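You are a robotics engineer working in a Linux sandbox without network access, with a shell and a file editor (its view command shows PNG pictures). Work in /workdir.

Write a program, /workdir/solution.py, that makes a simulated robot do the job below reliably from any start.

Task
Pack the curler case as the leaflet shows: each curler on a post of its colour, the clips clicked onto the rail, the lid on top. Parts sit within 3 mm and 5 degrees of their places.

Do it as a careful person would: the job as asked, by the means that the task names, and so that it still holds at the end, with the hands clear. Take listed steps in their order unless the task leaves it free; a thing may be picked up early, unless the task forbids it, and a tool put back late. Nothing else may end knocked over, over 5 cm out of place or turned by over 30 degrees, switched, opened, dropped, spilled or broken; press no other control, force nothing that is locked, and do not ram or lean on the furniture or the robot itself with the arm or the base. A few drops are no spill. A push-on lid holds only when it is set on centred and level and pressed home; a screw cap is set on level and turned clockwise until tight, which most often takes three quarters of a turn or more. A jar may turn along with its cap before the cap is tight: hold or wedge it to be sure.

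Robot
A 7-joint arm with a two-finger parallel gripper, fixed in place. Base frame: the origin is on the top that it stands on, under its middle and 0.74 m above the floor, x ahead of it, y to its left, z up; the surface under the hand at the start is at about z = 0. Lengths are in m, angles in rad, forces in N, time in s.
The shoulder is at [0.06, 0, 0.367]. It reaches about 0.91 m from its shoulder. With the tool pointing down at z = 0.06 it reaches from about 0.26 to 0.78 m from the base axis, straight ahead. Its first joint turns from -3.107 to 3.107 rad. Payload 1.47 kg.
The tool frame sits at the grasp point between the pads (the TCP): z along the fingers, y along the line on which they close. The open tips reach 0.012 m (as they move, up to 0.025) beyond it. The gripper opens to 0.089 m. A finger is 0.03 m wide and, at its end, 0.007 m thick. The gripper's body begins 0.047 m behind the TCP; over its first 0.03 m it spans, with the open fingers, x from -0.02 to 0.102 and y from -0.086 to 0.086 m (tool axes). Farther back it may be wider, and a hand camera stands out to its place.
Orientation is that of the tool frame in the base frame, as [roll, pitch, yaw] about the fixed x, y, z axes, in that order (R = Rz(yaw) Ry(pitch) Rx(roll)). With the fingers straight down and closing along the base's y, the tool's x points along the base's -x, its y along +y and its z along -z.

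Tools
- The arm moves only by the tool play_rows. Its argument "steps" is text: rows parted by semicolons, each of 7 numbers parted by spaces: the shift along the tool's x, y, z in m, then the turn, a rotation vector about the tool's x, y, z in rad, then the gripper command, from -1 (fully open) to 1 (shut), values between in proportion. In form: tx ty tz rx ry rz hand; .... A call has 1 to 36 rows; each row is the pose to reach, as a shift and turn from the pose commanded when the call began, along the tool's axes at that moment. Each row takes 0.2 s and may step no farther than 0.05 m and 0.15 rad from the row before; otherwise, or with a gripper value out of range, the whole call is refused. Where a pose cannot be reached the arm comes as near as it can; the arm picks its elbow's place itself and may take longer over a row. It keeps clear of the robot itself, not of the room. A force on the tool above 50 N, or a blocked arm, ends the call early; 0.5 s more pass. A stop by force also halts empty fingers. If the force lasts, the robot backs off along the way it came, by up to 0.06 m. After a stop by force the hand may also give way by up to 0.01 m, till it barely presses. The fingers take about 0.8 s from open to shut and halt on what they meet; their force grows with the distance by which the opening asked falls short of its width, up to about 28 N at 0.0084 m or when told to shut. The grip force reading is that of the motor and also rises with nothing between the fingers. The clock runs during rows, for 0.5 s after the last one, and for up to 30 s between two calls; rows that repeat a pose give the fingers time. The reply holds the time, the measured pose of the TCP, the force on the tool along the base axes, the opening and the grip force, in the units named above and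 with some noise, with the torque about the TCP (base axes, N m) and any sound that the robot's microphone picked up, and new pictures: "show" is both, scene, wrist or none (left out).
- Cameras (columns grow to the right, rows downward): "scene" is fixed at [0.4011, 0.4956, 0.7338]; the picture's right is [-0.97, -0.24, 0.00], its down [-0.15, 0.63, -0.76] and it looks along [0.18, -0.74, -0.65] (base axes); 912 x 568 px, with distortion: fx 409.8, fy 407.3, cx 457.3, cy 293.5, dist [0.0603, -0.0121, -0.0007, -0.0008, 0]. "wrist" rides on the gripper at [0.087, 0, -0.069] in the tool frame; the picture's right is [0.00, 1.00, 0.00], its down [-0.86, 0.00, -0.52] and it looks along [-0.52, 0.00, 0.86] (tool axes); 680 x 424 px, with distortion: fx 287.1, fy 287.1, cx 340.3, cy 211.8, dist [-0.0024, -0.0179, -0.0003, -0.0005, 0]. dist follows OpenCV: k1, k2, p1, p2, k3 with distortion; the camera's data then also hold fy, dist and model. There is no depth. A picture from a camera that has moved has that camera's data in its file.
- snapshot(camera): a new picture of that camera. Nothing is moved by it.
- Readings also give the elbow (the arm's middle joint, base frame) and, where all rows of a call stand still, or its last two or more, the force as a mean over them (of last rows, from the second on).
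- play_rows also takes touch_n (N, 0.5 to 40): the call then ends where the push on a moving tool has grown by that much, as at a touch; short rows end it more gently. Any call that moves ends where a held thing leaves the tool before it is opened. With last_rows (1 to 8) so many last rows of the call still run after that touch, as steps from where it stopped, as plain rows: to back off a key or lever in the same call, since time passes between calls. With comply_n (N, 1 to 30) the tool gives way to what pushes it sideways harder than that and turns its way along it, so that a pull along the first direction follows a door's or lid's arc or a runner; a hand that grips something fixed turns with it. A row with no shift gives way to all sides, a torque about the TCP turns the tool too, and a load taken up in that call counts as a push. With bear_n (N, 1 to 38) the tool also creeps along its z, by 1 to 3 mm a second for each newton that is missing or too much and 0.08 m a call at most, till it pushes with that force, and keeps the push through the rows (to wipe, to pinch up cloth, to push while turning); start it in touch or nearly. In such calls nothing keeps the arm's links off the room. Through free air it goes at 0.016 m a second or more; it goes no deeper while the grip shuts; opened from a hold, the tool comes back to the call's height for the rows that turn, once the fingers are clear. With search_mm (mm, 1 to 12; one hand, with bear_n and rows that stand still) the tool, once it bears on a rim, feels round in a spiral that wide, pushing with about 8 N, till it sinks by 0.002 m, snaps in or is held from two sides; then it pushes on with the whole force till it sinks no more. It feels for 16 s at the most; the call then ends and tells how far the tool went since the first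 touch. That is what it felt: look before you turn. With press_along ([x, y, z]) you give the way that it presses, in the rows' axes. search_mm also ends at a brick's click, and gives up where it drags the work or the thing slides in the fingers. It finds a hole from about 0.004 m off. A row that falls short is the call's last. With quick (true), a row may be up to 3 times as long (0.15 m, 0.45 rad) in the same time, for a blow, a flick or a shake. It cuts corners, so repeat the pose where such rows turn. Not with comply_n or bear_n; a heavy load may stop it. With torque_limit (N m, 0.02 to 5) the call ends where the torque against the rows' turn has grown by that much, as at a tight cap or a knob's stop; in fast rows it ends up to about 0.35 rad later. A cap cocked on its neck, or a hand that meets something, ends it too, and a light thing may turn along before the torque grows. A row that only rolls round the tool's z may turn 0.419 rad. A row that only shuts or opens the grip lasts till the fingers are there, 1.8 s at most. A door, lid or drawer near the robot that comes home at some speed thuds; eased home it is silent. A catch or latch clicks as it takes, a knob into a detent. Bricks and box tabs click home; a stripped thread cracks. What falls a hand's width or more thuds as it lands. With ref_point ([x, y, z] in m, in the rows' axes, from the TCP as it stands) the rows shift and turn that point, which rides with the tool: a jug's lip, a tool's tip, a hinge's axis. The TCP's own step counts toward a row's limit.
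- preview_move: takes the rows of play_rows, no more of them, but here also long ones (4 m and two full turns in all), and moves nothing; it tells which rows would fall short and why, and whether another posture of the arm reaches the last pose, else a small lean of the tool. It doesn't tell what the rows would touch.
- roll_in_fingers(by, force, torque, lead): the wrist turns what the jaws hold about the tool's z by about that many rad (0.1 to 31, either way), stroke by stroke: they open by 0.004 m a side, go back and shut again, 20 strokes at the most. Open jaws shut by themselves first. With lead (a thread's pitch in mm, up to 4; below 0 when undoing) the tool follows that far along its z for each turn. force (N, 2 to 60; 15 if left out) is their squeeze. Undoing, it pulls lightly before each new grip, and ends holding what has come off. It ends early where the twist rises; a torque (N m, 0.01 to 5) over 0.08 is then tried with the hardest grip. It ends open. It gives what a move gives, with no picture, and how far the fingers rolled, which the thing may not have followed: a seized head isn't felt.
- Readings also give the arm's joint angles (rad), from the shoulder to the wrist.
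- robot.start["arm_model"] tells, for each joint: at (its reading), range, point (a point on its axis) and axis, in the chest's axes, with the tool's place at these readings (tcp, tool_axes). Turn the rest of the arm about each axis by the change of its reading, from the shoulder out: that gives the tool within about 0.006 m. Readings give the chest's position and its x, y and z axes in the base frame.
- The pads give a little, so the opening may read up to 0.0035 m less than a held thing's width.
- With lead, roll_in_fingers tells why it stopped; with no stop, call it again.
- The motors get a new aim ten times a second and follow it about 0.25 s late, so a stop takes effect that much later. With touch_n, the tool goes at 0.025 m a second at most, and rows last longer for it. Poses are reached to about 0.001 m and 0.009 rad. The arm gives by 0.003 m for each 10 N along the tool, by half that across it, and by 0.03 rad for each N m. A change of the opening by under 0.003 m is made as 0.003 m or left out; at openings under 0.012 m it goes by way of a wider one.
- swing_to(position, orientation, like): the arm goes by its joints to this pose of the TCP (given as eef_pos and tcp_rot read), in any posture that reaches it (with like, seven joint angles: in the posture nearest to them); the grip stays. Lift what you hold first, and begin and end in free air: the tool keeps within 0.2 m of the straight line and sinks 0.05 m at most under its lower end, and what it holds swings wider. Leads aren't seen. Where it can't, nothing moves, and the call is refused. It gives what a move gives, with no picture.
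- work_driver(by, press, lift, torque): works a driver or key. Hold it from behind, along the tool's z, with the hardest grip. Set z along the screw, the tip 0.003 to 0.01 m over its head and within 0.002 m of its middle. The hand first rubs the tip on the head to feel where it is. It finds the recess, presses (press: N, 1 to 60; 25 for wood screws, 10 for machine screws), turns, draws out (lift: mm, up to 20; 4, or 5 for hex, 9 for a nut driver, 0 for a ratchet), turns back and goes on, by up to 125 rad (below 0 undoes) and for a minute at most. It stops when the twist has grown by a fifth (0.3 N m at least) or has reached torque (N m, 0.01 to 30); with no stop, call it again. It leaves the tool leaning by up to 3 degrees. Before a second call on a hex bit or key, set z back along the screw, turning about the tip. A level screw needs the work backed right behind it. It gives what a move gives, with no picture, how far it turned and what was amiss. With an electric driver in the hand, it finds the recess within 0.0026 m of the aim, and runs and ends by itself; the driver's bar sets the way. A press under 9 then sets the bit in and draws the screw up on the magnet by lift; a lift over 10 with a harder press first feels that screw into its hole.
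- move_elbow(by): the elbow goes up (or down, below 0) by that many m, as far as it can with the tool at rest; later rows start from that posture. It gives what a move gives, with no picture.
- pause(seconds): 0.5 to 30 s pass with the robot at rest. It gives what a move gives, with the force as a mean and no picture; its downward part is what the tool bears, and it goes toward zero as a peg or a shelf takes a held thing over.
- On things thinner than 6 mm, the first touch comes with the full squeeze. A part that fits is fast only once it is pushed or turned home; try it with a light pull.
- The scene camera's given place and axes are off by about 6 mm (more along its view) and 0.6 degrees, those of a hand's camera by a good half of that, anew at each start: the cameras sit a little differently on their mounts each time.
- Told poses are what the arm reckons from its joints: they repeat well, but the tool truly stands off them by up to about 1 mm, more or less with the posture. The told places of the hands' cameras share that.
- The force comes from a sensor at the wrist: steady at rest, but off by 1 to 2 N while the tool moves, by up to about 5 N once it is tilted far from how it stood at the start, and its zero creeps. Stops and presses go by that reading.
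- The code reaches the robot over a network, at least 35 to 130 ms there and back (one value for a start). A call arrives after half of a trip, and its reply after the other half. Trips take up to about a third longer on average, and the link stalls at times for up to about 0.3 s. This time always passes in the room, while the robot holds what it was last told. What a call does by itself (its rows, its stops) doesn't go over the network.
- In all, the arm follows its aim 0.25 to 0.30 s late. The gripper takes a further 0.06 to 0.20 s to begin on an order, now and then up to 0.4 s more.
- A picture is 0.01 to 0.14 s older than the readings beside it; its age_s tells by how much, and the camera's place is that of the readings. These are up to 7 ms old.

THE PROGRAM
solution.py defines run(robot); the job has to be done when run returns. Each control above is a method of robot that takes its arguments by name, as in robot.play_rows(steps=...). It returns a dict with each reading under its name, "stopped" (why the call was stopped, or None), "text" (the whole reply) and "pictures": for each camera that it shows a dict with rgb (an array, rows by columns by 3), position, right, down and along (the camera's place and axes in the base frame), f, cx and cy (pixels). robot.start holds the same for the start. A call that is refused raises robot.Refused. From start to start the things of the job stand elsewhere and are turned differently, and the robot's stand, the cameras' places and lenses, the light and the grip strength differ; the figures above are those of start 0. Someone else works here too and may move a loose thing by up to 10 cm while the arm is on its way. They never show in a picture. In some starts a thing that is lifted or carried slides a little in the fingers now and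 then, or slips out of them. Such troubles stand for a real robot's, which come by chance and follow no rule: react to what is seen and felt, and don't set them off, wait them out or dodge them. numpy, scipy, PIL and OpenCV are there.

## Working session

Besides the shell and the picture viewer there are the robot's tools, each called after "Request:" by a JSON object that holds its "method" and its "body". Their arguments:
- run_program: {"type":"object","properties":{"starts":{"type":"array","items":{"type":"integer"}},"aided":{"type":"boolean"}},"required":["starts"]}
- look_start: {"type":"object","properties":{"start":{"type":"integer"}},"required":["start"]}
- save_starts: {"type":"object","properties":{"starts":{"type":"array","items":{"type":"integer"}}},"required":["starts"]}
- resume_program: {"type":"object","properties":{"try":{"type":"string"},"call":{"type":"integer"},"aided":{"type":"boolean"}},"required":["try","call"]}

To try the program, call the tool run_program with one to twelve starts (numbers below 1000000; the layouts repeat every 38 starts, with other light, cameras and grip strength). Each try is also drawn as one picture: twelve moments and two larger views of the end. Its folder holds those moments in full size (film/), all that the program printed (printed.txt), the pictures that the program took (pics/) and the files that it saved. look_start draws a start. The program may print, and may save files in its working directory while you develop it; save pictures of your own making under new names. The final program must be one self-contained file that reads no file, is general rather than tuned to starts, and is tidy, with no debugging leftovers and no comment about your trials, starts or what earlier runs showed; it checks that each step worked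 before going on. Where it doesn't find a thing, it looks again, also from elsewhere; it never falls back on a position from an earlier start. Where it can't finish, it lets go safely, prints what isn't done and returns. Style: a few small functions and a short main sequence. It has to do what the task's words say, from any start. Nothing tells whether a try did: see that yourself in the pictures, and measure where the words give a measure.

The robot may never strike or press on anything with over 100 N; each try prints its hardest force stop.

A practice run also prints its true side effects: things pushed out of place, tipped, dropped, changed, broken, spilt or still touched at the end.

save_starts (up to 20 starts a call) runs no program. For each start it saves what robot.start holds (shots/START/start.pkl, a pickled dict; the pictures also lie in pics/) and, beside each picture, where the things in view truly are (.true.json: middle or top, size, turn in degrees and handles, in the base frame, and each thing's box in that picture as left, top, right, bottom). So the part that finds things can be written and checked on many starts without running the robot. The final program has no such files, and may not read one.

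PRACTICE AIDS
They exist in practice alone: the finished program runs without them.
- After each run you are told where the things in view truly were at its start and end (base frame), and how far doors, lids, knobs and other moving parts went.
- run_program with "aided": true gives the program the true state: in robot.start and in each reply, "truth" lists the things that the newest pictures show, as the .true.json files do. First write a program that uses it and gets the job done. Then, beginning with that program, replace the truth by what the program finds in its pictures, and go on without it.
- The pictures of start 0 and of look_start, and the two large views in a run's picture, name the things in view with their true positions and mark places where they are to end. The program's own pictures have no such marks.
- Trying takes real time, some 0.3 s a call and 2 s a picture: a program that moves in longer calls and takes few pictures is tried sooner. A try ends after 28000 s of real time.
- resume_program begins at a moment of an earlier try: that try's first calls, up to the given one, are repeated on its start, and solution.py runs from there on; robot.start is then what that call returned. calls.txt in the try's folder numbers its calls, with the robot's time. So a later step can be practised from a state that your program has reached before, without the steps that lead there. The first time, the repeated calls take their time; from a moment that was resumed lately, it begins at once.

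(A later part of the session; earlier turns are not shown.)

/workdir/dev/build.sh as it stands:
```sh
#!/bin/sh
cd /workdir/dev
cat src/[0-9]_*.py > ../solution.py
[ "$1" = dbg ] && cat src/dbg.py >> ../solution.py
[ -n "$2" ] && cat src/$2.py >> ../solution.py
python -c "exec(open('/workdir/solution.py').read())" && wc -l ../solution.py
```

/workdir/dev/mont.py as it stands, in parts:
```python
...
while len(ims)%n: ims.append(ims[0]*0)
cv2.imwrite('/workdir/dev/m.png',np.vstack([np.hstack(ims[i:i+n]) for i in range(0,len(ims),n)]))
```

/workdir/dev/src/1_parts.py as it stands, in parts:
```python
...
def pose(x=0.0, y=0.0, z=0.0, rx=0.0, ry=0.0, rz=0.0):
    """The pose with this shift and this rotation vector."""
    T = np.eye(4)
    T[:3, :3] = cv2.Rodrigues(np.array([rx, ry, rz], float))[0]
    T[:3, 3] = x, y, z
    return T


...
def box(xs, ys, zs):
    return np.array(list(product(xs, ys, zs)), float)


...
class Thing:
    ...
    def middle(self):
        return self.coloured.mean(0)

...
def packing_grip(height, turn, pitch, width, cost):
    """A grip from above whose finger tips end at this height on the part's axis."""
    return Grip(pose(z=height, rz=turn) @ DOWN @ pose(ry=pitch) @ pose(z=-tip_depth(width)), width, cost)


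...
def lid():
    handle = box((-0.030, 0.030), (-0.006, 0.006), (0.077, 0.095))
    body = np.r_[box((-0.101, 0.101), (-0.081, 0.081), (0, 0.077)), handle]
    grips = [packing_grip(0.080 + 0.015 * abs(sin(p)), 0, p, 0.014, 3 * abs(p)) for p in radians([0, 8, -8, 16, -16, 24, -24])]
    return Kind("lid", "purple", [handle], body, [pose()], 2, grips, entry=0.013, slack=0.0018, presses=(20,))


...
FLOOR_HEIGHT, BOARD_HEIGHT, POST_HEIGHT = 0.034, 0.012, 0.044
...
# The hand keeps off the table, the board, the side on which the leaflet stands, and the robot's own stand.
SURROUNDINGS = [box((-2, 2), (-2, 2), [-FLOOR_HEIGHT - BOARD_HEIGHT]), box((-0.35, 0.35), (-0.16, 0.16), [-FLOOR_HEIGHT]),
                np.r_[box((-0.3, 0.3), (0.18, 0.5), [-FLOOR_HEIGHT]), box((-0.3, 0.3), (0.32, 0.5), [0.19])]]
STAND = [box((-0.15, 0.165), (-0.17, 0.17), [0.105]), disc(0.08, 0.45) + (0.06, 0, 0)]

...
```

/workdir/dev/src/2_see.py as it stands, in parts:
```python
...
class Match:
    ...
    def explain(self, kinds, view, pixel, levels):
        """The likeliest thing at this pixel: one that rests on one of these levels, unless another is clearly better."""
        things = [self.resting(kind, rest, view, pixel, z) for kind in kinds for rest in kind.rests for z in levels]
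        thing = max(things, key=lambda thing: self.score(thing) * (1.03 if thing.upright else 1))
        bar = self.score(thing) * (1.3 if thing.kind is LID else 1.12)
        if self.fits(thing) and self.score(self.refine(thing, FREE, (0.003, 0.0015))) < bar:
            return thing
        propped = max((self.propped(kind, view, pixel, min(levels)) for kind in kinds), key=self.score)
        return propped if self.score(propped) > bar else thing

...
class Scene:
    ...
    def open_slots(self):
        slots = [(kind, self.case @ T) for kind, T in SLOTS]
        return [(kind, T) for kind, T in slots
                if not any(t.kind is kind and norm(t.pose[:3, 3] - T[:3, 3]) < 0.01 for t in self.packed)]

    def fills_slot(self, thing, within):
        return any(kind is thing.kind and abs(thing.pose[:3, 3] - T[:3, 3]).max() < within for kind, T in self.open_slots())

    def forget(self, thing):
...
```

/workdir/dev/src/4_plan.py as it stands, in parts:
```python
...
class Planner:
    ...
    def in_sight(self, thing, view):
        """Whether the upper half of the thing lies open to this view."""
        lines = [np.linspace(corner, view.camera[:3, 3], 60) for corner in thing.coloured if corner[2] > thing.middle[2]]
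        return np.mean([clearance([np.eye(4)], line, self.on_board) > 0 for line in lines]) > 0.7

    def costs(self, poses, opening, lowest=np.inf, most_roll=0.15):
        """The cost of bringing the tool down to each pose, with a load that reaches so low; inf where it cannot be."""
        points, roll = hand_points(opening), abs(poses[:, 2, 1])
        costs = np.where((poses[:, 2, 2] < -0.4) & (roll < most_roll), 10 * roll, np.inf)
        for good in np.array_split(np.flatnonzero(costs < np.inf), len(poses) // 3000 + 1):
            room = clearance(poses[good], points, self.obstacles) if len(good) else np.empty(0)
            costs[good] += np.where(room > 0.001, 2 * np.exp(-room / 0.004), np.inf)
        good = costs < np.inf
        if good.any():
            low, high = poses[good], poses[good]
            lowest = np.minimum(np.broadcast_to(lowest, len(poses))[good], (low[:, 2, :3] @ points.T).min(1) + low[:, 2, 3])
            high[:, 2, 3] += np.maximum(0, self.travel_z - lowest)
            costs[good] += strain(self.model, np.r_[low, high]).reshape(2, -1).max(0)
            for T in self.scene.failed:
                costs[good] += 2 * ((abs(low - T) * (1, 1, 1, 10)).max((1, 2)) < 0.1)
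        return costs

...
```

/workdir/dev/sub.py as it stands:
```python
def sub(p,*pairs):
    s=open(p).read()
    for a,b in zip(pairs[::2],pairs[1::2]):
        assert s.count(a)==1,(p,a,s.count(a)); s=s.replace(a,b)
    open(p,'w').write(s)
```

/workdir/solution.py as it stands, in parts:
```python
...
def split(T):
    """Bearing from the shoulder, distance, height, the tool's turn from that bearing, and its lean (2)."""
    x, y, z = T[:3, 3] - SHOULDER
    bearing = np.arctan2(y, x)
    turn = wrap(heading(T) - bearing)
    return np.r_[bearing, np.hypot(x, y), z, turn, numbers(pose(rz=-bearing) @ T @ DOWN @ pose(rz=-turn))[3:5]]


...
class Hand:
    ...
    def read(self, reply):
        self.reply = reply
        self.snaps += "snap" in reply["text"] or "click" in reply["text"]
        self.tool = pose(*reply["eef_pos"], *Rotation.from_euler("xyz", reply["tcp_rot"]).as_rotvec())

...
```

```bash
cd /workdir; dev/build.sh; awk 'length>120{print FILENAME": "FNR": "length}' dev/src/[0-9]_*.py; python -m pyflakes solution.py 2>&1 | head; python - <<'E'
import ast,re,collections
src=open('/workdir/solution.py').read()
t=ast.parse(src)
names=collections.Counter(re.findall(r'[A-Za-z_][A-Za-z_0-9]*',src))
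for n in ast.walk(t):
    if isinstance(n,(ast.FunctionDef,ast.ClassDef)) and names[n.name]<2: print('unused def',n.name)
    if isinstance(n,ast.Name) and isinstance(n.ctx,ast.Store) and names[n.id]<2: print('unused name',n.id,n.lineno)
    if isinstance(n,ast.alias) and names[(n.asname or n.name).split('.')[0]]<2: print('unused import',n.name)
    if isinstance(n,ast.FunctionDef):
        used={x.id for x in ast.walk(n) if isinstance(x,ast.Name) and isinstance(x.ctx,ast.Load)}
        for a in n.args.args:
            if a.arg not in used and a.arg!='self': print('unused arg',n.name,a.arg)
        for x in ast.walk(n):
            if isinstance(x,ast.Name) and isinstance(x.ctx,ast.Store) and x.id not in used and x.id!='_': print('unused local',n.name,x.id)
        if n.end_lineno-n.lineno>22: print('long',n.name,n.end_lineno-n.lineno)
E
df -h /workdir | tail -1; du -sh runs; free -m
```

```text
1153 ../solution.py
dev/src/1_parts.py: 210: 127
dev/src/1_parts.py: 237: 122
dev/src/2_see.py: 204: 121
dev/src/2_see.py: 244: 124
dev/src/4_plan.py: 49: 121
dev/src/4_plan.py: 62: 124
python3.13: No module named pyflakes
long survey 24
long deliver 29
unused def run
unused local best_move row
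unused local best_move row
/dev/vda        252G  2.7G   79G   4% /
1.2G	runs
               total        used        free      shared  buff/cache   available
Mem:            3984         389        3489          13         334        3595
Swap:              0           0           0
```

```bash
cd /workdir/dev; cp -r src src_020; cat sub.py; python - <<'E'
from sub import sub
sub('src/1_parts.py',
'''    grips = [packing_grip(0.080 + 0.015 * abs(sin(p)), 0, p, 0.014, 3 * abs(p)) for p in radians([0, 8, -8, 16, -16, 24, -24])]
''','''    pitches = radians([0, 8, -8, 16, -16, 24, -24])
    grips = [packing_grip(0.080 + 0.015 * abs(sin(p)), 0, p, 0.014, 3 * abs(p)) for p in pitches]
''',
'''SURROUNDINGS = [box((-2, 2), (-2, 2), [-FLOOR_HEIGHT - BOARD_HEIGHT]), box((-0.35, 0.35), (-0.16, 0.16), [-FLOOR_HEIGHT]),
''','''SURROUNDINGS = [box((-2, 2), (-2, 2), [-FLOOR_HEIGHT - BOARD_HEIGHT]),
                box((-0.35, 0.35), (-0.16, 0.16), [-FLOOR_HEIGHT]),
''')
sub('src/2_see.py',
'''"""The likeliest thing at this pixel: one that rests on one of these levels, unless another is clearly better."""''',
'''"""The likeliest thing at this pixel: one resting on one of these levels, unless another is clearly better."""''',
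'''        return any(kind is thing.kind and abs(thing.pose[:3, 3] - T[:3, 3]).max() < within for kind, T in self.open_slots())
''','''        return any(kind is thing.kind and abs(thing.pose - T)[:3, 3].max() < within for kind, T in self.open_slots())
''')
sub('src/4_plan.py',
'''        lines = [np.linspace(corner, view.camera[:3, 3], 60) for corner in thing.coloured if corner[2] > thing.middle[2]]
''','''        corners = [corner for corner in thing.coloured if corner[2] > thing.middle[2]]
        lines = [np.linspace(corner, view.camera[:3, 3], 60) for corner in corners]
''',
'''            lowest = np.minimum(np.broadcast_to(lowest, len(poses))[good], (low[:, 2, :3] @ points.T).min(1) + low[:, 2, 3])
            high[:, 2, 3] += np.maximum(0, self.travel_z - lowest)
''','''            tips = (low[:, 2, :3] @ points.T).min(1) + low[:, 2, 3]
            high[:, 2, 3] += np.maximum(0, self.travel_z - np.minimum(np.broadcast_to(lowest, len(poses))[good], tips))
''')
E
./build.sh; awk 'length>120{print FILENAME": "FNR": "length}' src/[0-9]_*.py; tail -5 ../solution.py
```

```text
def sub(p,*pairs):
    s=open(p).read()
    for a,b in zip(pairs[::2],pairs[1::2]):
        assert s.count(a)==1,(p,a,s.count(a)); s=s.replace(a,b)
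    open(p,'w').write(s)
1156 ../solution.py
        print(f"Nothing is packed: {trouble}")
        return
    pack(hand, scene)
    left = [kind.name for kind, _ in scene.open_slots()]
    print("Not packed: " + ", ".join(left) if left else "The case is packed.")
```

```bash
cd /workdir; cp solution.py dev/final_a.py
```

```text
(no output)
```

Request:
{"method": "run_program", "body": {"starts": [45,46,47,48,49,50,51,52,53,54], "aided": false}}

```text
start 45: the program ran to its end; ended at 751 s after 389 calls; force stops 0; side effects: none; picture: runs/021_start45/film.png
truly, at the start (base frame, m): large purple curler middle [0.339, 0.114, 0.045], turned 135.0 degrees; large purple curler middle [0.384, -0.033, 0.045], turned 135.0 degrees; large purple curler middle [0.285, -0.036, 0.045], turned 135.0 degrees; medium teal curler middle [0.435, 0.018, 0.045], turned 135.0 degrees; medium teal curler middle [0.288, 0.063, 0.045], turned 135.0 degrees; medium teal curler middle [0.333, -0.084, 0.045], turned 135.0 degrees; small orange curler middle [0.387, 0.066, 0.045], turned 135.0 degrees; small orange curler middle [0.336, 0.015, 0.045], turned 135.0 degrees; small orange curler middle [0.237, 0.012, 0.045], turned 135.0 degrees; curler case lid middle [0.614, -0.373, 0.06], turned 135.0 degrees; pink curler clip middle [0.778, -0.311, 0.031], turned 135.0 degrees; pink curler clip middle [0.737, -0.27, 0.031], turned 135.0 degrees; pink curler clip middle [0.696, -0.229, 0.031], turned 135.0 degrees; pink curler clip middle [0.655, -0.188, 0.031], turned 135.0 degrees; curler case middle [0.474, -0.17, 0.051], turned 135.0 degrees; roller case work board middle [0.474, -0.17, 0.009], turned 135.0 degrees
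truly, at the end (base frame, m): large purple curler middle [0.452, -0.215, 0.079], turned 127.0 degrees; large purple curler middle [0.487, -0.251, 0.079], turned 125.0 degrees; large purple curler middle [0.416, -0.18, 0.079], turned 82.0 degrees; medium teal curler middle [0.522, -0.216, 0.079], turned -167.0 degrees; medium teal curler middle [0.451, -0.145, 0.079], turned -180.0 degrees; medium teal curler middle [0.487, -0.18, 0.079], turned 144.0 degrees; small orange curler middle [0.555, -0.183, 0.079], turned 152.0 degrees; small orange curler middle [0.52, -0.147, 0.079], turned 142.0 degrees; small orange curler middle [0.484, -0.112, 0.079], turned -160.0 degrees; curler case lid middle [0.472, -0.169, 0.094], turned 135.0 degrees; pink curler clip middle [0.455, -0.079, 0.074], turned -45.0 degrees; pink curler clip middle [0.431, -0.104, 0.074], turned 135.0 degrees; pink curler clip middle [0.407, -0.128, 0.074], turned 135.0 degrees; pink curler clip middle [0.383, -0.152, 0.074], turned 135.0 degrees; curler case middle [0.473, -0.169, 0.051], turned 135.0 degrees; roller case work board middle [0.474, -0.17, 0.009], turned 135.0 degrees
The case is packed.

start 46: the program ran to its end; ended at 752 s after 385 calls; force stops 0; side effects: none; picture: runs/021_start46/film.png
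truly, at the start (base frame, m): large purple curler middle [0.339, 0.114, 0.045], turned 135.0 degrees; large purple curler middle [0.384, -0.033, 0.045], turned 135.0 degrees; large purple curler middle [0.285, -0.036, 0.045], turned 135.0 degrees; medium teal curler middle [0.435, 0.018, 0.045], turned 135.0 degrees; medium teal curler middle [0.288, 0.063, 0.045], turned 135.0 degrees; medium teal curler middle [0.333, -0.084, 0.045], turned 135.0 degrees; small orange curler middle [0.387, 0.066, 0.045], turned 135.0 degrees; small orange curler middle [0.336, 0.015, 0.045], turned 135.0 degrees; small orange curler middle [0.237, 0.012, 0.045], turned 135.0 degrees; curler case lid middle [0.614, -0.373, 0.06], turned 135.0 degrees; pink curler clip middle [0.778, -0.311, 0.031], turned 135.0 degrees; pink curler clip middle [0.737, -0.27, 0.031], turned 135.0 degrees; pink curler clip middle [0.696, -0.229, 0.031], turned 135.0 degrees; pink curler clip middle [0.655, -0.188, 0.031], turned 135.0 degrees; curler case middle [0.474, -0.17, 0.051], turned 135.0 degrees; roller case work board middle [0.474, -0.17, 0.009], turned 135.0 degrees
truly, at the end (base frame, m): large purple curler middle [0.452, -0.216, 0.079], turned -151.0 degrees; large purple curler middle [0.487, -0.251, 0.079], turned 124.0 degrees; large purple curler middle [0.417, -0.18, 0.079], turned 104.0 degrees; medium teal curler middle [0.522, -0.216, 0.079], turned 119.0 degrees; medium teal curler middle [0.452, -0.145, 0.079], turned -180.0 degrees; medium teal curler middle [0.487, -0.18, 0.079], turned 147.0 degrees; small orange curler middle [0.555, -0.183, 0.079], turned 156.0 degrees; small orange curler middle [0.519, -0.148, 0.079], turned 152.0 degrees; small orange curler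 middle [0.484, -0.112, 0.079], turned -164.0 degrees; curler case lid middle [0.473, -0.169, 0.094], turned 135.0 degrees; pink curler clip middle [0.456, -0.079, 0.074], turned -45.0 degrees; pink curler clip middle [0.432, -0.103, 0.074], turned 135.0 degrees; pink curler clip middle [0.383, -0.151, 0.074], turned 135.0 degrees; pink curler clip middle [0.408, -0.127, 0.074], turned 135.0 degrees; curler case middle [0.473, -0.169, 0.051], turned 135.0 degrees; roller case work board middle [0.474, -0.17, 0.009], turned 135.0 degrees
The case is packed.

start 47: the program ran to its end; ended at 750 s after 386 calls; force stops 0; side effects: none; picture: runs/021_start47/film.png
truly, at the start (base frame, m): large purple curler middle [0.339, 0.114, 0.045], turned 135.0 degrees; large purple curler middle [0.384, -0.033, 0.045], turned 135.0 degrees; large purple curler middle [0.285, -0.036, 0.045], turned 135.0 degrees; medium teal curler middle [0.435, 0.018, 0.045], turned 135.0 degrees; medium teal curler middle [0.288, 0.063, 0.045], turned 135.0 degrees; medium teal curler middle [0.333, -0.084, 0.045], turned 135.0 degrees; small orange curler middle [0.387, 0.066, 0.045], turned 135.0 degrees; small orange curler middle [0.336, 0.015, 0.045], turned 135.0 degrees; small orange curler middle [0.237, 0.012, 0.045], turned 135.0 degrees; curler case lid middle [0.614, -0.373, 0.06], turned 135.0 degrees; pink curler clip middle [0.778, -0.311, 0.031], turned 135.0 degrees; pink curler clip middle [0.737, -0.27, 0.031], turned 135.0 degrees; pink curler clip middle [0.696, -0.229, 0.031], turned 135.0 degrees; pink curler clip middle [0.655, -0.188, 0.031], turned 135.0 degrees; curler case middle [0.474, -0.17, 0.051], turned 135.0 degrees; roller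 case leaflet middle [0.306, -0.404, 0.133], turned 132.0 degrees
truly, at the end (base frame, m): large purple curler middle [0.452, -0.216, 0.079], turned 118.0 degrees; large purple curler middle [0.487, -0.251, 0.079], turned 135.0 degrees; large purple curler middle [0.416, -0.18, 0.079], turned 109.0 degrees; medium teal curler middle [0.522, -0.215, 0.079], turned 107.0 degrees; medium teal curler middle [0.452, -0.145, 0.079], turned 169.0 degrees; medium teal curler middle [0.487, -0.18, 0.079], turned 142.0 degrees; small orange curler middle [0.555, -0.183, 0.079], turned 153.0 degrees; small orange curler middle [0.519, -0.148, 0.079], turned 154.0 degrees; small orange curler middle [0.484, -0.112, 0.079], turned -174.0 degrees; curler case lid middle [0.472, -0.169, 0.094], turned 135.0 degrees; pink curler clip middle [0.456, -0.079, 0.074], turned -45.0 degrees; pink curler clip middle [0.432, -0.103, 0.074], turned 135.0 degrees; pink curler clip middle [0.383, -0.151, 0.074], turned 135.0 degrees; pink curler clip middle [0.407, -0.127, 0.074], turned 135.0 degrees; curler case middle [0.473, -0.169, 0.051], turned 135.0 degrees; roller case work board middle [0.474, -0.17, 0.009], turned 135.0 degrees
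The case is packed.

start 48: the program ran to its end; ended at 839 s after 418 calls; force stops 0; side effects: none; picture: runs/021_start48/film.png
truly, at the start (base frame, m): large purple curler middle [0.339, 0.114, 0.045], turned 135.0 degrees; large purple curler middle [0.384, -0.033, 0.045], turned 135.0 degrees; large purple curler middle [0.285, -0.036, 0.045], turned 135.0 degrees; medium teal curler middle [0.435, 0.018, 0.045], turned 135.0 degrees; medium teal curler middle [0.288, 0.063, 0.045], turned 135.0 degrees; medium teal curler middle [0.333, -0.084, 0.045], turned 135.0 degrees; small orange curler middle [0.387, 0.066, 0.045], turned 135.0 degrees; small orange curler middle [0.336, 0.015, 0.045], turned 135.0 degrees; small orange curler middle [0.237, 0.012, 0.045], turned 135.0 degrees; curler case lid middle [0.614, -0.373, 0.06], turned 135.0 degrees; pink curler clip middle [0.778, -0.311, 0.031], turned 135.0 degrees; pink curler clip middle [0.737, -0.27, 0.031], turned 135.0 degrees; pink curler clip middle [0.696, -0.229, 0.031], turned 135.0 degrees; pink curler clip middle [0.655, -0.188, 0.031], turned 135.0 degrees; curler case middle [0.474, -0.17, 0.051], turned 135.0 degrees; roller case work board middle [0.474, -0.17, 0.009], turned 135.0 degrees
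truly, at the end (base frame, m): large purple curler middle [0.487, -0.251, 0.079], turned 125.0 degrees; large purple curler middle [0.416, -0.18, 0.079], turned 146.0 degrees; large purple curler middle [0.452, -0.215, 0.079], turned 84.0 degrees; medium teal curler middle [0.522, -0.216, 0.079], turned 113.0 degrees; medium teal curler middle [0.452, -0.145, 0.079], turned 177.0 degrees; medium teal curler middle [0.487, -0.18, 0.079], turned 154.0 degrees; small orange curler middle [0.555, -0.183, 0.079], turned 146.0 degrees; small orange curler middle [0.519, -0.148, 0.079], turned 150.0 degrees; small orange curler middle [0.484, -0.113, 0.079], turned -164.0 degrees; curler case lid middle [0.472, -0.169, 0.094], turned 135.0 degrees; pink curler clip middle [0.456, -0.079, 0.074], turned -45.0 degrees; pink curler clip middle [0.431, -0.103, 0.074], turned 135.0 degrees; pink curler clip middle [0.383, -0.152, 0.074], turned 135.0 degrees; pink curler clip middle [0.407, -0.127, 0.074], turned 135.0 degrees; curler case middle [0.473, -0.169, 0.051], turned 135.0 degrees; roller case work board middle [0.474, -0.17, 0.009], turned 135.0 degrees
Looking again: the purple curler is no longer where it was
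The case is packed.

start 49: the program ran to its end; ended at 890 s after 467 calls; force stops 0; side effects: none; picture: runs/021_start49/film.png
truly, at the start (base frame, m): large purple curler middle [0.339, 0.114, 0.045], turned 135.0 degrees; large purple curler middle [0.384, -0.033, 0.045], turned 135.0 degrees; large purple curler middle [0.285, -0.036, 0.045], turned 135.0 degrees; medium teal curler middle [0.435, 0.018, 0.045], turned 135.0 degrees; medium teal curler middle [0.288, 0.063, 0.045], turned 135.0 degrees; medium teal curler middle [0.333, -0.084, 0.045], turned 135.0 degrees; small orange curler middle [0.387, 0.066, 0.045], turned 135.0 degrees; small orange curler middle [0.336, 0.015, 0.045], turned 135.0 degrees; small orange curler middle [0.237, 0.012, 0.045], turned 135.0 degrees; curler case lid middle [0.614, -0.373, 0.06], turned 135.0 degrees; pink curler clip middle [0.778, -0.311, 0.031], turned 135.0 degrees; pink curler clip middle [0.737, -0.27, 0.031], turned 135.0 degrees; pink curler clip middle [0.696, -0.229, 0.031], turned 135.0 degrees; pink curler clip middle [0.655, -0.188, 0.031], turned 135.0 degrees
truly, at the end (base frame, m): large purple curler middle [0.452, -0.216, 0.079], turned 126.0 degrees; large purple curler middle [0.487, -0.251, 0.079], turned 128.0 degrees; large purple curler middle [0.416, -0.18, 0.079], turned 103.0 degrees; medium teal curler middle [0.522, -0.216, 0.079], turned -166.0 degrees; medium teal curler middle [0.452, -0.145, 0.079], turned -179.0 degrees; medium teal curler middle [0.487, -0.18, 0.079], turned 149.0 degrees; small orange curler middle [0.555, -0.184, 0.079], turned 147.0 degrees; small orange curler middle [0.484, -0.113, 0.079], turned 163.0 degrees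; small orange curler middle [0.519, -0.148, 0.079], turned -149.0 degrees; curler case lid middle [0.472, -0.169, 0.094], turned 135.0 degrees; pink curler clip middle [0.456, -0.079, 0.074], turned -45.0 degrees; pink curler clip middle [0.432, -0.103, 0.074], turned 135.0 degrees; pink curler clip middle [0.383, -0.151, 0.074], turned 135.0 degrees; pink curler clip middle [0.407, -0.127, 0.074], turned 135.0 degrees; curler case middle [0.473, -0.169, 0.051], turned 135.0 degrees; roller case work board middle [0.474, -0.17, 0.009], turned 135.0 degrees
Looking again: stopped in row 9: the held thing left the tool; the commanded pose is now the measured one
The case is packed.

start 50: the program ran to its end; ended at 754 s after 387 calls; force stops 0; side effects: none; picture: runs/021_start50/film.png
truly, at the start (base frame, m): large purple curler middle [0.339, 0.114, 0.045], turned 135.0 degrees; large purple curler middle [0.384, -0.033, 0.045], turned 135.0 degrees; large purple curler middle [0.285, -0.036, 0.045], turned 135.0 degrees; medium teal curler middle [0.435, 0.018, 0.045], turned 135.0 degrees; medium teal curler middle [0.288, 0.063, 0.045], turned 135.0 degrees; medium teal curler middle [0.333, -0.084, 0.045], turned 135.0 degrees; small orange curler middle [0.387, 0.066, 0.045], turned 135.0 degrees; small orange curler middle [0.336, 0.015, 0.045], turned 135.0 degrees; small orange curler middle [0.237, 0.012, 0.045], turned 135.0 degrees; curler case lid middle [0.614, -0.373, 0.06], turned 135.0 degrees; pink curler clip middle [0.778, -0.311, 0.031], turned 135.0 degrees; pink curler clip middle [0.737, -0.27, 0.031], turned 135.0 degrees; pink curler clip middle [0.696, -0.229, 0.031], turned 135.0 degrees; pink curler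 clip middle [0.655, -0.188, 0.031], turned 135.0 degrees; curler case middle [0.474, -0.17, 0.051], turned 135.0 degrees; roller case leaflet middle [0.201, -0.36, 0.133], turned 131.0 degrees
truly, at the end (base frame, m): large purple curler middle [0.452, -0.215, 0.079], turned 121.0 degrees; large purple curler middle [0.487, -0.251, 0.079], turned 128.0 degrees; large purple curler middle [0.416, -0.18, 0.079], turned 109.0 degrees; medium teal curler middle [0.522, -0.216, 0.079], turned 78.0 degrees; medium teal curler middle [0.451, -0.145, 0.079], turned 177.0 degrees; medium teal curler middle [0.487, -0.18, 0.079], turned 141.0 degrees; small orange curler middle [0.555, -0.183, 0.079], turned 146.0 degrees; small orange curler middle [0.52, -0.148, 0.079], turned 136.0 degrees; small orange curler middle [0.484, -0.113, 0.079], turned -175.0 degrees; curler case lid middle [0.472, -0.169, 0.094], turned 135.0 degrees; pink curler clip middle [0.456, -0.08, 0.074], turned -45.0 degrees; pink curler clip middle [0.432, -0.104, 0.074], turned 135.0 degrees; pink curler clip middle [0.407, -0.128, 0.074], turned 135.0 degrees; pink curler clip middle [0.383, -0.152, 0.074], turned 135.0 degrees; curler case middle [0.473, -0.169, 0.051], turned 135.0 degrees; roller case work board middle [0.474, -0.17, 0.009], turned 135.0 degrees
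The case is packed.

start 51: the program ran to its end; ended at 859 s after 435 calls; force stops 0; side effects: none; picture: runs/021_start51/film.png
truly, at the start (base frame, m): large purple curler middle [0.339, 0.114, 0.045], turned 135.0 degrees; large purple curler middle [0.384, -0.033, 0.045], turned 135.0 degrees; large purple curler middle [0.285, -0.036, 0.045], turned 135.0 degrees; medium teal curler middle [0.435, 0.018, 0.045], turned 135.0 degrees; medium teal curler middle [0.288, 0.063, 0.045], turned 135.0 degrees; medium teal curler middle [0.333, -0.084, 0.045], turned 135.0 degrees; small orange curler middle [0.387, 0.066, 0.045], turned 135.0 degrees; small orange curler middle [0.336, 0.015, 0.045], turned 135.0 degrees; small orange curler middle [0.237, 0.012, 0.045], turned 135.0 degrees; curler case lid middle [0.614, -0.373, 0.06], turned 135.0 degrees; pink curler clip middle [0.778, -0.311, 0.031], turned 135.0 degrees; pink curler clip middle [0.737, -0.27, 0.031], turned 135.0 degrees; pink curler clip middle [0.696, -0.229, 0.031], turned 135.0 degrees; pink curler clip middle [0.655, -0.188, 0.031], turned 135.0 degrees; curler case middle [0.474, -0.17, 0.051], turned 135.0 degrees; roller case work board middle [0.474, -0.17, 0.009], turned 135.0 degrees
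truly, at the end (base frame, m): large purple curler middle [0.452, -0.215, 0.079], turned 124.0 degrees; large purple curler middle [0.487, -0.251, 0.079], turned 126.0 degrees; large purple curler middle [0.416, -0.18, 0.079], turned 101.0 degrees; medium teal curler middle [0.522, -0.215, 0.079], turned 163.0 degrees; medium teal curler middle [0.452, -0.145, 0.079], turned 124.0 degrees; medium teal curler middle [0.487, -0.18, 0.079], turned 142.0 degrees; small orange curler middle [0.555, -0.183, 0.079], turned 162.0 degrees; small orange curler middle [0.519, -0.148, 0.079], turned 141.0 degrees; small orange curler middle [0.484, -0.112, 0.079], turned -176.0 degrees; curler case lid middle [0.472, -0.169, 0.094], turned 135.0 degrees; pink curler clip middle [0.455, -0.079, 0.074], turned -45.0 degrees; pink curler clip middle [0.431, -0.103, 0.074], turned 135.0 degrees; pink curler clip middle [0.407, -0.128, 0.074], turned 135.0 degrees; pink curler clip middle [0.383, -0.152, 0.074], turned 135.0 degrees; curler case middle [0.473, -0.169, 0.051], turned 135.0 degrees; roller case work board middle [0.474, -0.17, 0.009], turned 135.0 degrees
Looking again: stopped in row 6: the held thing left the tool; the commanded pose is now the measured one
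The case is packed.

start 52: the program ran to its end; ended at 729 s after 386 calls; force stops 0; side effects: none; picture: runs/021_start52/film.png
truly, at the start (base frame, m): large purple curler middle [0.339, 0.114, 0.045], turned 135.0 degrees; large purple curler middle [0.384, -0.033, 0.045], turned 135.0 degrees; large purple curler middle [0.285, -0.036, 0.045], turned 135.0 degrees; medium teal curler middle [0.435, 0.018, 0.045], turned 135.0 degrees; medium teal curler middle [0.288, 0.063, 0.045], turned 135.0 degrees; medium teal curler middle [0.333, -0.084, 0.045], turned 135.0 degrees; small orange curler middle [0.387, 0.066, 0.045], turned 135.0 degrees; small orange curler middle [0.336, 0.015, 0.045], turned 135.0 degrees; small orange curler middle [0.237, 0.012, 0.045], turned 135.0 degrees; curler case lid middle [0.614, -0.373, 0.06], turned 135.0 degrees; pink curler clip middle [0.778, -0.311, 0.031], turned 135.0 degrees; pink curler clip middle [0.737, -0.27, 0.031], turned 135.0 degrees; pink curler clip middle [0.696, -0.229, 0.031], turned 135.0 degrees; pink curler clip middle [0.655, -0.188, 0.031], turned 135.0 degrees
truly, at the end (base frame, m): large purple curler middle [0.452, -0.216, 0.079], turned -159.0 degrees; large purple curler middle [0.488, -0.251, 0.079], turned 136.0 degrees; large purple curler middle [0.417, -0.18, 0.079], turned 110.0 degrees; medium teal curler middle [0.523, -0.215, 0.079], turned 115.0 degrees; medium teal curler middle [0.452, -0.145, 0.079], turned -180.0 degrees; medium teal curler middle [0.487, -0.18, 0.079], turned 142.0 degrees; small orange curler middle [0.555, -0.183, 0.079], turned 147.0 degrees; small orange curler middle [0.52, -0.148, 0.079], turned 151.0 degrees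; small orange curler middle [0.484, -0.112, 0.079], turned -168.0 degrees; curler case lid middle [0.473, -0.169, 0.094], turned 135.0 degrees; pink curler clip middle [0.455, -0.079, 0.074], turned -45.0 degrees; pink curler clip middle [0.431, -0.103, 0.074], turned 135.0 degrees; pink curler clip middle [0.384, -0.152, 0.074], turned 135.0 degrees; pink curler clip middle [0.407, -0.128, 0.074], turned 135.0 degrees; curler case middle [0.473, -0.169, 0.051], turned 135.0 degrees; roller case work board middle [0.474, -0.17, 0.009], turned 135.0 degrees
The case is packed.

start 53: the program ran to its end; ended at 943 s after 490 calls; force stops 0; side effects: none; picture: runs/021_start53/film.png
truly, at the start (base frame, m): large purple curler middle [0.339, 0.114, 0.045], turned 135.0 degrees; large purple curler middle [0.384, -0.033, 0.045], turned 135.0 degrees; large purple curler middle [0.285, -0.036, 0.045], turned 135.0 degrees; medium teal curler middle [0.435, 0.018, 0.045], turned 135.0 degrees; medium teal curler middle [0.288, 0.063, 0.045], turned 135.0 degrees; medium teal curler middle [0.333, -0.084, 0.045], turned 135.0 degrees; small orange curler middle [0.387, 0.066, 0.045], turned 135.0 degrees; small orange curler middle [0.336, 0.015, 0.045], turned 135.0 degrees; small orange curler middle [0.237, 0.012, 0.045], turned 135.0 degrees; curler case lid middle [0.614, -0.373, 0.06], turned 135.0 degrees; pink curler clip middle [0.778, -0.311, 0.031], turned 135.0 degrees; pink curler clip middle [0.737, -0.27, 0.031], turned 135.0 degrees; pink curler clip middle [0.696, -0.229, 0.031], turned 135.0 degrees; pink curler clip middle [0.655, -0.188, 0.031], turned 135.0 degrees; curler case middle [0.474, -0.17, 0.051], turned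 135.0 degrees; roller case work board middle [0.474, -0.17, 0.009], turned 135.0 degrees
truly, at the end (base frame, m): large purple curler middle [0.487, -0.251, 0.079], turned 123.0 degrees; large purple curler middle [0.416, -0.18, 0.079], turned 155.0 degrees; large purple curler middle [0.452, -0.216, 0.079], turned 118.0 degrees; medium teal curler middle [0.522, -0.216, 0.079], turned -173.0 degrees; medium teal curler middle [0.452, -0.145, 0.079], turned -141.0 degrees; medium teal curler middle [0.487, -0.18, 0.079], turned 143.0 degrees; small orange curler middle [0.555, -0.183, 0.079], turned 159.0 degrees; small orange curler middle [0.519, -0.148, 0.079], turned 153.0 degrees; small orange curler middle [0.484, -0.112, 0.079], turned -172.0 degrees; curler case lid middle [0.473, -0.169, 0.094], turned 135.0 degrees; pink curler clip middle [0.455, -0.079, 0.074], turned -44.0 degrees; pink curler clip middle [0.431, -0.103, 0.074], turned 135.0 degrees; pink curler clip middle [0.383, -0.152, 0.074], turned 135.0 degrees; pink curler clip middle [0.407, -0.127, 0.074], turned 135.0 degrees; curler case middle [0.473, -0.169, 0.051], turned 135.0 degrees; roller case work board middle [0.474, -0.169, 0.009], turned 135.0 degrees
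Looking again: the purple curler is no longer where it was
Looking again: the purple curler is no longer where it was
Looking again: the purple curler is no longer where it was
The case is packed.

start 54: the program ran to its end; ended at 930 s after 463 calls; force stops 0; side effects: none; picture: runs/021_start54/film.png
truly, at the start (base frame, m): large purple curler middle [0.339, 0.114, 0.045], turned 135.0 degrees; large purple curler middle [0.384, -0.033, 0.045], turned 135.0 degrees; large purple curler middle [0.285, -0.036, 0.045], turned 135.0 degrees; medium teal curler middle [0.435, 0.018, 0.045], turned 135.0 degrees; medium teal curler middle [0.288, 0.063, 0.045], turned 135.0 degrees; medium teal curler middle [0.333, -0.084, 0.045], turned 135.0 degrees; small orange curler middle [0.387, 0.066, 0.045], turned 135.0 degrees; small orange curler middle [0.336, 0.015, 0.045], turned 135.0 degrees; small orange curler middle [0.237, 0.012, 0.045], turned 135.0 degrees; curler case lid middle [0.614, -0.373, 0.06], turned 135.0 degrees; pink curler clip middle [0.778, -0.311, 0.031], turned 135.0 degrees; pink curler clip middle [0.737, -0.27, 0.031], turned 135.0 degrees; pink curler clip middle [0.696, -0.229, 0.031], turned 135.0 degrees; pink curler clip middle [0.655, -0.188, 0.031], turned 135.0 degrees; curler case middle [0.474, -0.17, 0.051], turned 135.0 degrees; roller case work board middle [0.474, -0.17, 0.009], turned 135.0 degrees
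truly, at the end (base frame, m): large purple curler middle [0.416, -0.181, 0.079], turned 141.0 degrees; large purple curler middle [0.487, -0.251, 0.079], turned 123.0 degrees; large purple curler middle [0.452, -0.216, 0.079], turned 101.0 degrees; medium teal curler middle [0.522, -0.216, 0.079], turned -167.0 degrees; medium teal curler middle [0.451, -0.146, 0.079], turned 175.0 degrees; medium teal curler middle [0.487, -0.181, 0.079], turned 146.0 degrees; small orange curler middle [0.555, -0.184, 0.079], turned 149.0 degrees; small orange curler middle [0.519, -0.148, 0.079], turned 143.0 degrees; small orange curler middle [0.484, -0.112, 0.079], turned -164.0 degrees; curler case lid middle [0.472, -0.169, 0.094], turned 135.0 degrees; pink curler clip middle [0.455, -0.08, 0.074], turned -45.0 degrees; pink curler clip middle [0.431, -0.104, 0.074], turned 135.0 degrees; pink curler clip middle [0.383, -0.152, 0.074], turned 135.0 degrees; pink curler clip middle [0.407, -0.128, 0.074], turned 135.0 degrees; curler case middle [0.473, -0.169, 0.051], turned 135.0 degrees; roller case work board middle [0.474, -0.17, 0.009], turned 135.0 degrees
Looking again: stopped in row 7: the held thing left the tool; the commanded pose is now the measured one
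The case is packed.
```

View /workdir/runs/021_start53/film.png

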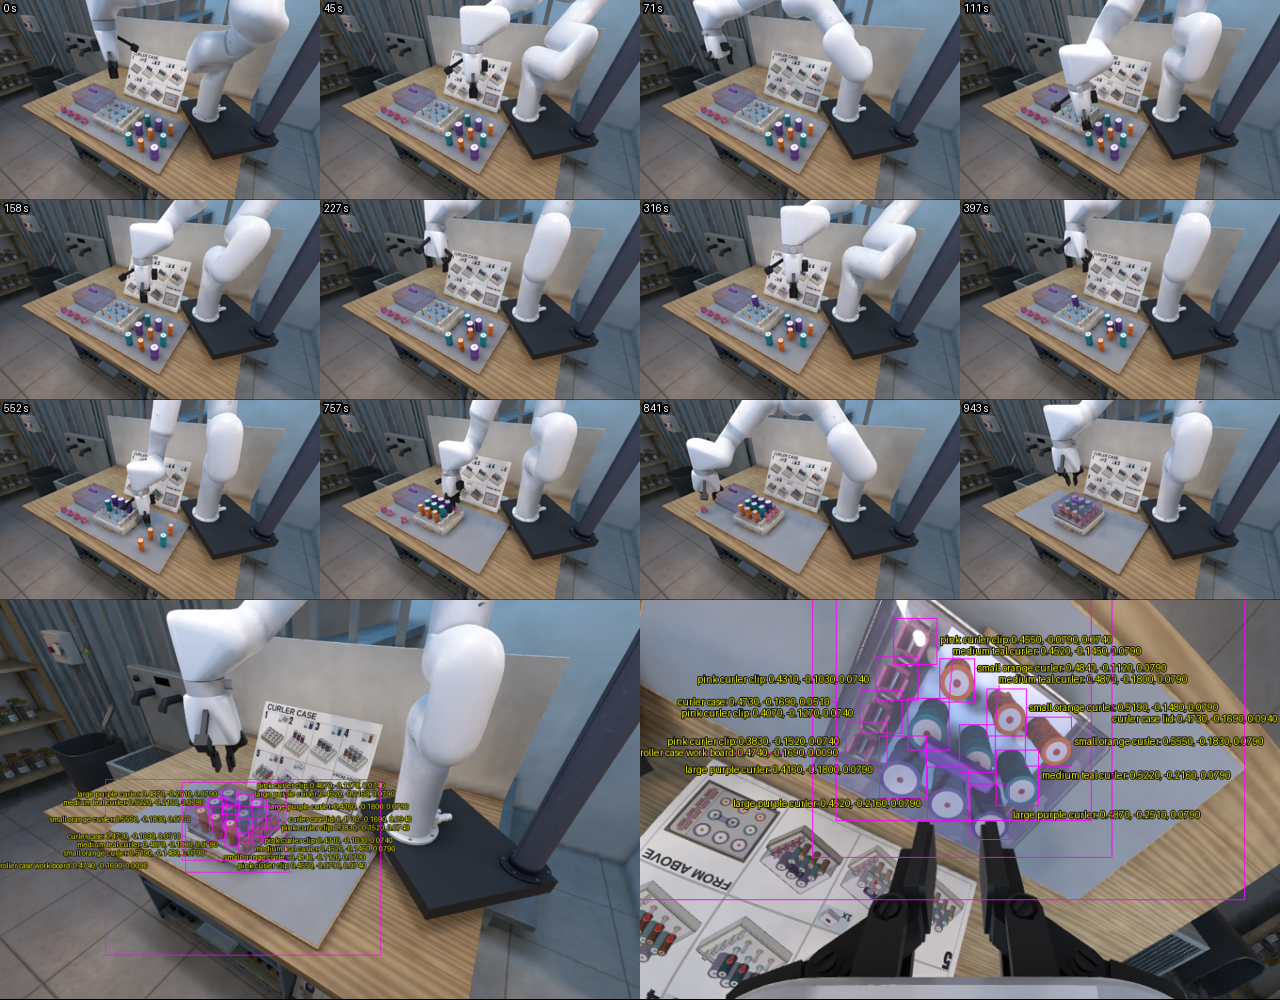

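```bash
cd /workdir; ls runs/021_start53 runs/021_start53/pics | head -30; head -5 runs/021_start53/calls.txt | cut -c1-200; grep -n snapshot runs/021_start53/calls.txt | head -90 | cut -c1-60 | tr '\n' ' '
```

```text
runs/021_start53:
calls.txt
film
film.png
pics
printed.txt
solution.py

runs/021_start53/pics:
000_scene.json
000_scene.png
000_wrist.json
000_wrist.png
003_wrist.json
003_wrist.png
006_wrist.json
006_wrist.png
008_wrist.json
008_wrist.png
013_wrist.json
013_wrist.png
015_wrist.json
015_wrist.png
018_wrist.json
018_wrist.png
022_wrist.json
022_wrist.png
026_wrist.json
026_wrist.png
029_wrist.json
1 1.4 s play_rows
2 4.7 s swing_to
3 4.8 s snapshot
4 9.7 s play_rows
5 9.8 s snapshot
3:3 4.8 s snapshot 5:5 9.8 s snapshot 7:7 11.8 s snapshot 11:11 19.3 s snapshot 13:13 21.3 s snapshot 15:15 25.5 s snapshot 19:19 30.0 s snapshot 22:22 34.4 s snapshot 24:24 37.2 s snapshot 26:26 40.0 s snapshot 29:29 48.2 s snapshot 33:33 54.9 s snapshot 35:35 57.6 s snapshot 37:37 66.1 s snapshot 41:41 72.8 s snapshot 43:43 77.0 s snapshot 45:45 79.4 s snapshot 47:47 83.6 s snapshot 49:49 87.8 s snapshot 53:53 92.4 s snapshot 55:55 96.6 s snapshot 59:59 103.7 s snapshot 61:61 107.0 s snapshot 63:63 111.3 s snapshot 65:65 115.5 s snapshot 67:67 117.7 s snapshot 71:71 124.7 s snapshot 73:73 128.9 s snapshot 77:77 134.0 s snapshot 81:81 142.4 s snapshot 85:85 150.7 s snapshot 87:87 152.8 s snapshot 91:91 160.0 s snapshot 93:93 164.1 s snapshot 96:96 194.3 s snapshot 98:98 197.0 s snapshot 104:104 207.4 s snapshot 106:106 210.2 s snapshot 108:108 213.0 s snapshot 111:111 221.2 s snapshot 115:115 228.0 s snapshot 117:117 230.8 s snapshot 119:119 240.3 s snapshot 123:123 247.2 s snapshot 125:125 251.4 s snapshot 128:128 258.2 s snapshot 130:130 260.9 s snapshot 136:136 273.8 s snapshot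 143:143 287.7 s snapshot 146:146 291.8 s snapshot 148:148 294.4 s snapshot 154:154 305.0 s snapshot 156:156 307.8 s snapshot 158:158 310.7 s snapshot 161:161 319.0 s snapshot 165:165 325.7 s snapshot 167:167 328.4 s snapshot 169:169 335.6 s snapshot 173:173 342.4 s snapshot 175:175 346.5 s snapshot 177:177 351.1 s snapshot 181:181 358.2 s snapshot 183:183 362.4 s snapshot 186:186 368.6 s snapshot 191:191 378.0 s snapshot 193:193 380.7 s snapshot 195:195 383.6 s snapshot 198:198 391.9 s snapshot 202:202 398.6 s snapshot 204:204 401.4 s snapshot 206:206 410.7 s snapshot 210:210 417.8 s snapshot 212:212 421.9 s snapshot 215:215 428.6 s snapshot 217:217 431.3 s snapshot 223:223 442.6 s snapshot 230:230 457.2 s snapshot 233:233 462.6 s snapshot 235:235 465.3 s snapshot 241:241 477.0 s snapshot 248:248 491.3 s snapshot 252:252 500.6 s snapshot 254:254 503.3 s snapshot 264:264 525.6 s snapshot 271:271 539.5 s snapshot 275:275 546.9 s snapshot 277:277 549.5 s snapshot 283:283 560.5 s snapshot 291:291 575.5 s snapshot 296:296 582.7 s snapshot 
```

```bash
cd /workdir; ls runs/021_start53/film; python - <<'E'
import cv2,glob,numpy as np
fs=sorted(glob.glob('runs/021_start53/film/*'))
fs=[f for f in fs if 'wrist' not in f][:9]
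ims=[]
for f in fs[2:8]:
    im=cv2.imread(f); h,w=im.shape[:2]
    c=im[int(h*.45):int(h*.9),int(w*.27):int(w*.62)]
    c=cv2.resize(c,None,fx=1.4,fy=1.4); cv2.putText(c,f.split('/')[-1],(5,20),0,.6,(0,255,255),2); ims.append(c)
cv2.imwrite('dev/m.png',np.vstack([np.hstack(ims[:3]),np.hstack(ims[3:6])]))
E
```

```text
00_0s.png
01_45s.png
02_71s.png
03_111s.png
04_158s.png
05_227s.png
06_316s.png
07_397s.png
08_552s.png
09_757s.png
10_841s.png
11_943s.png
```

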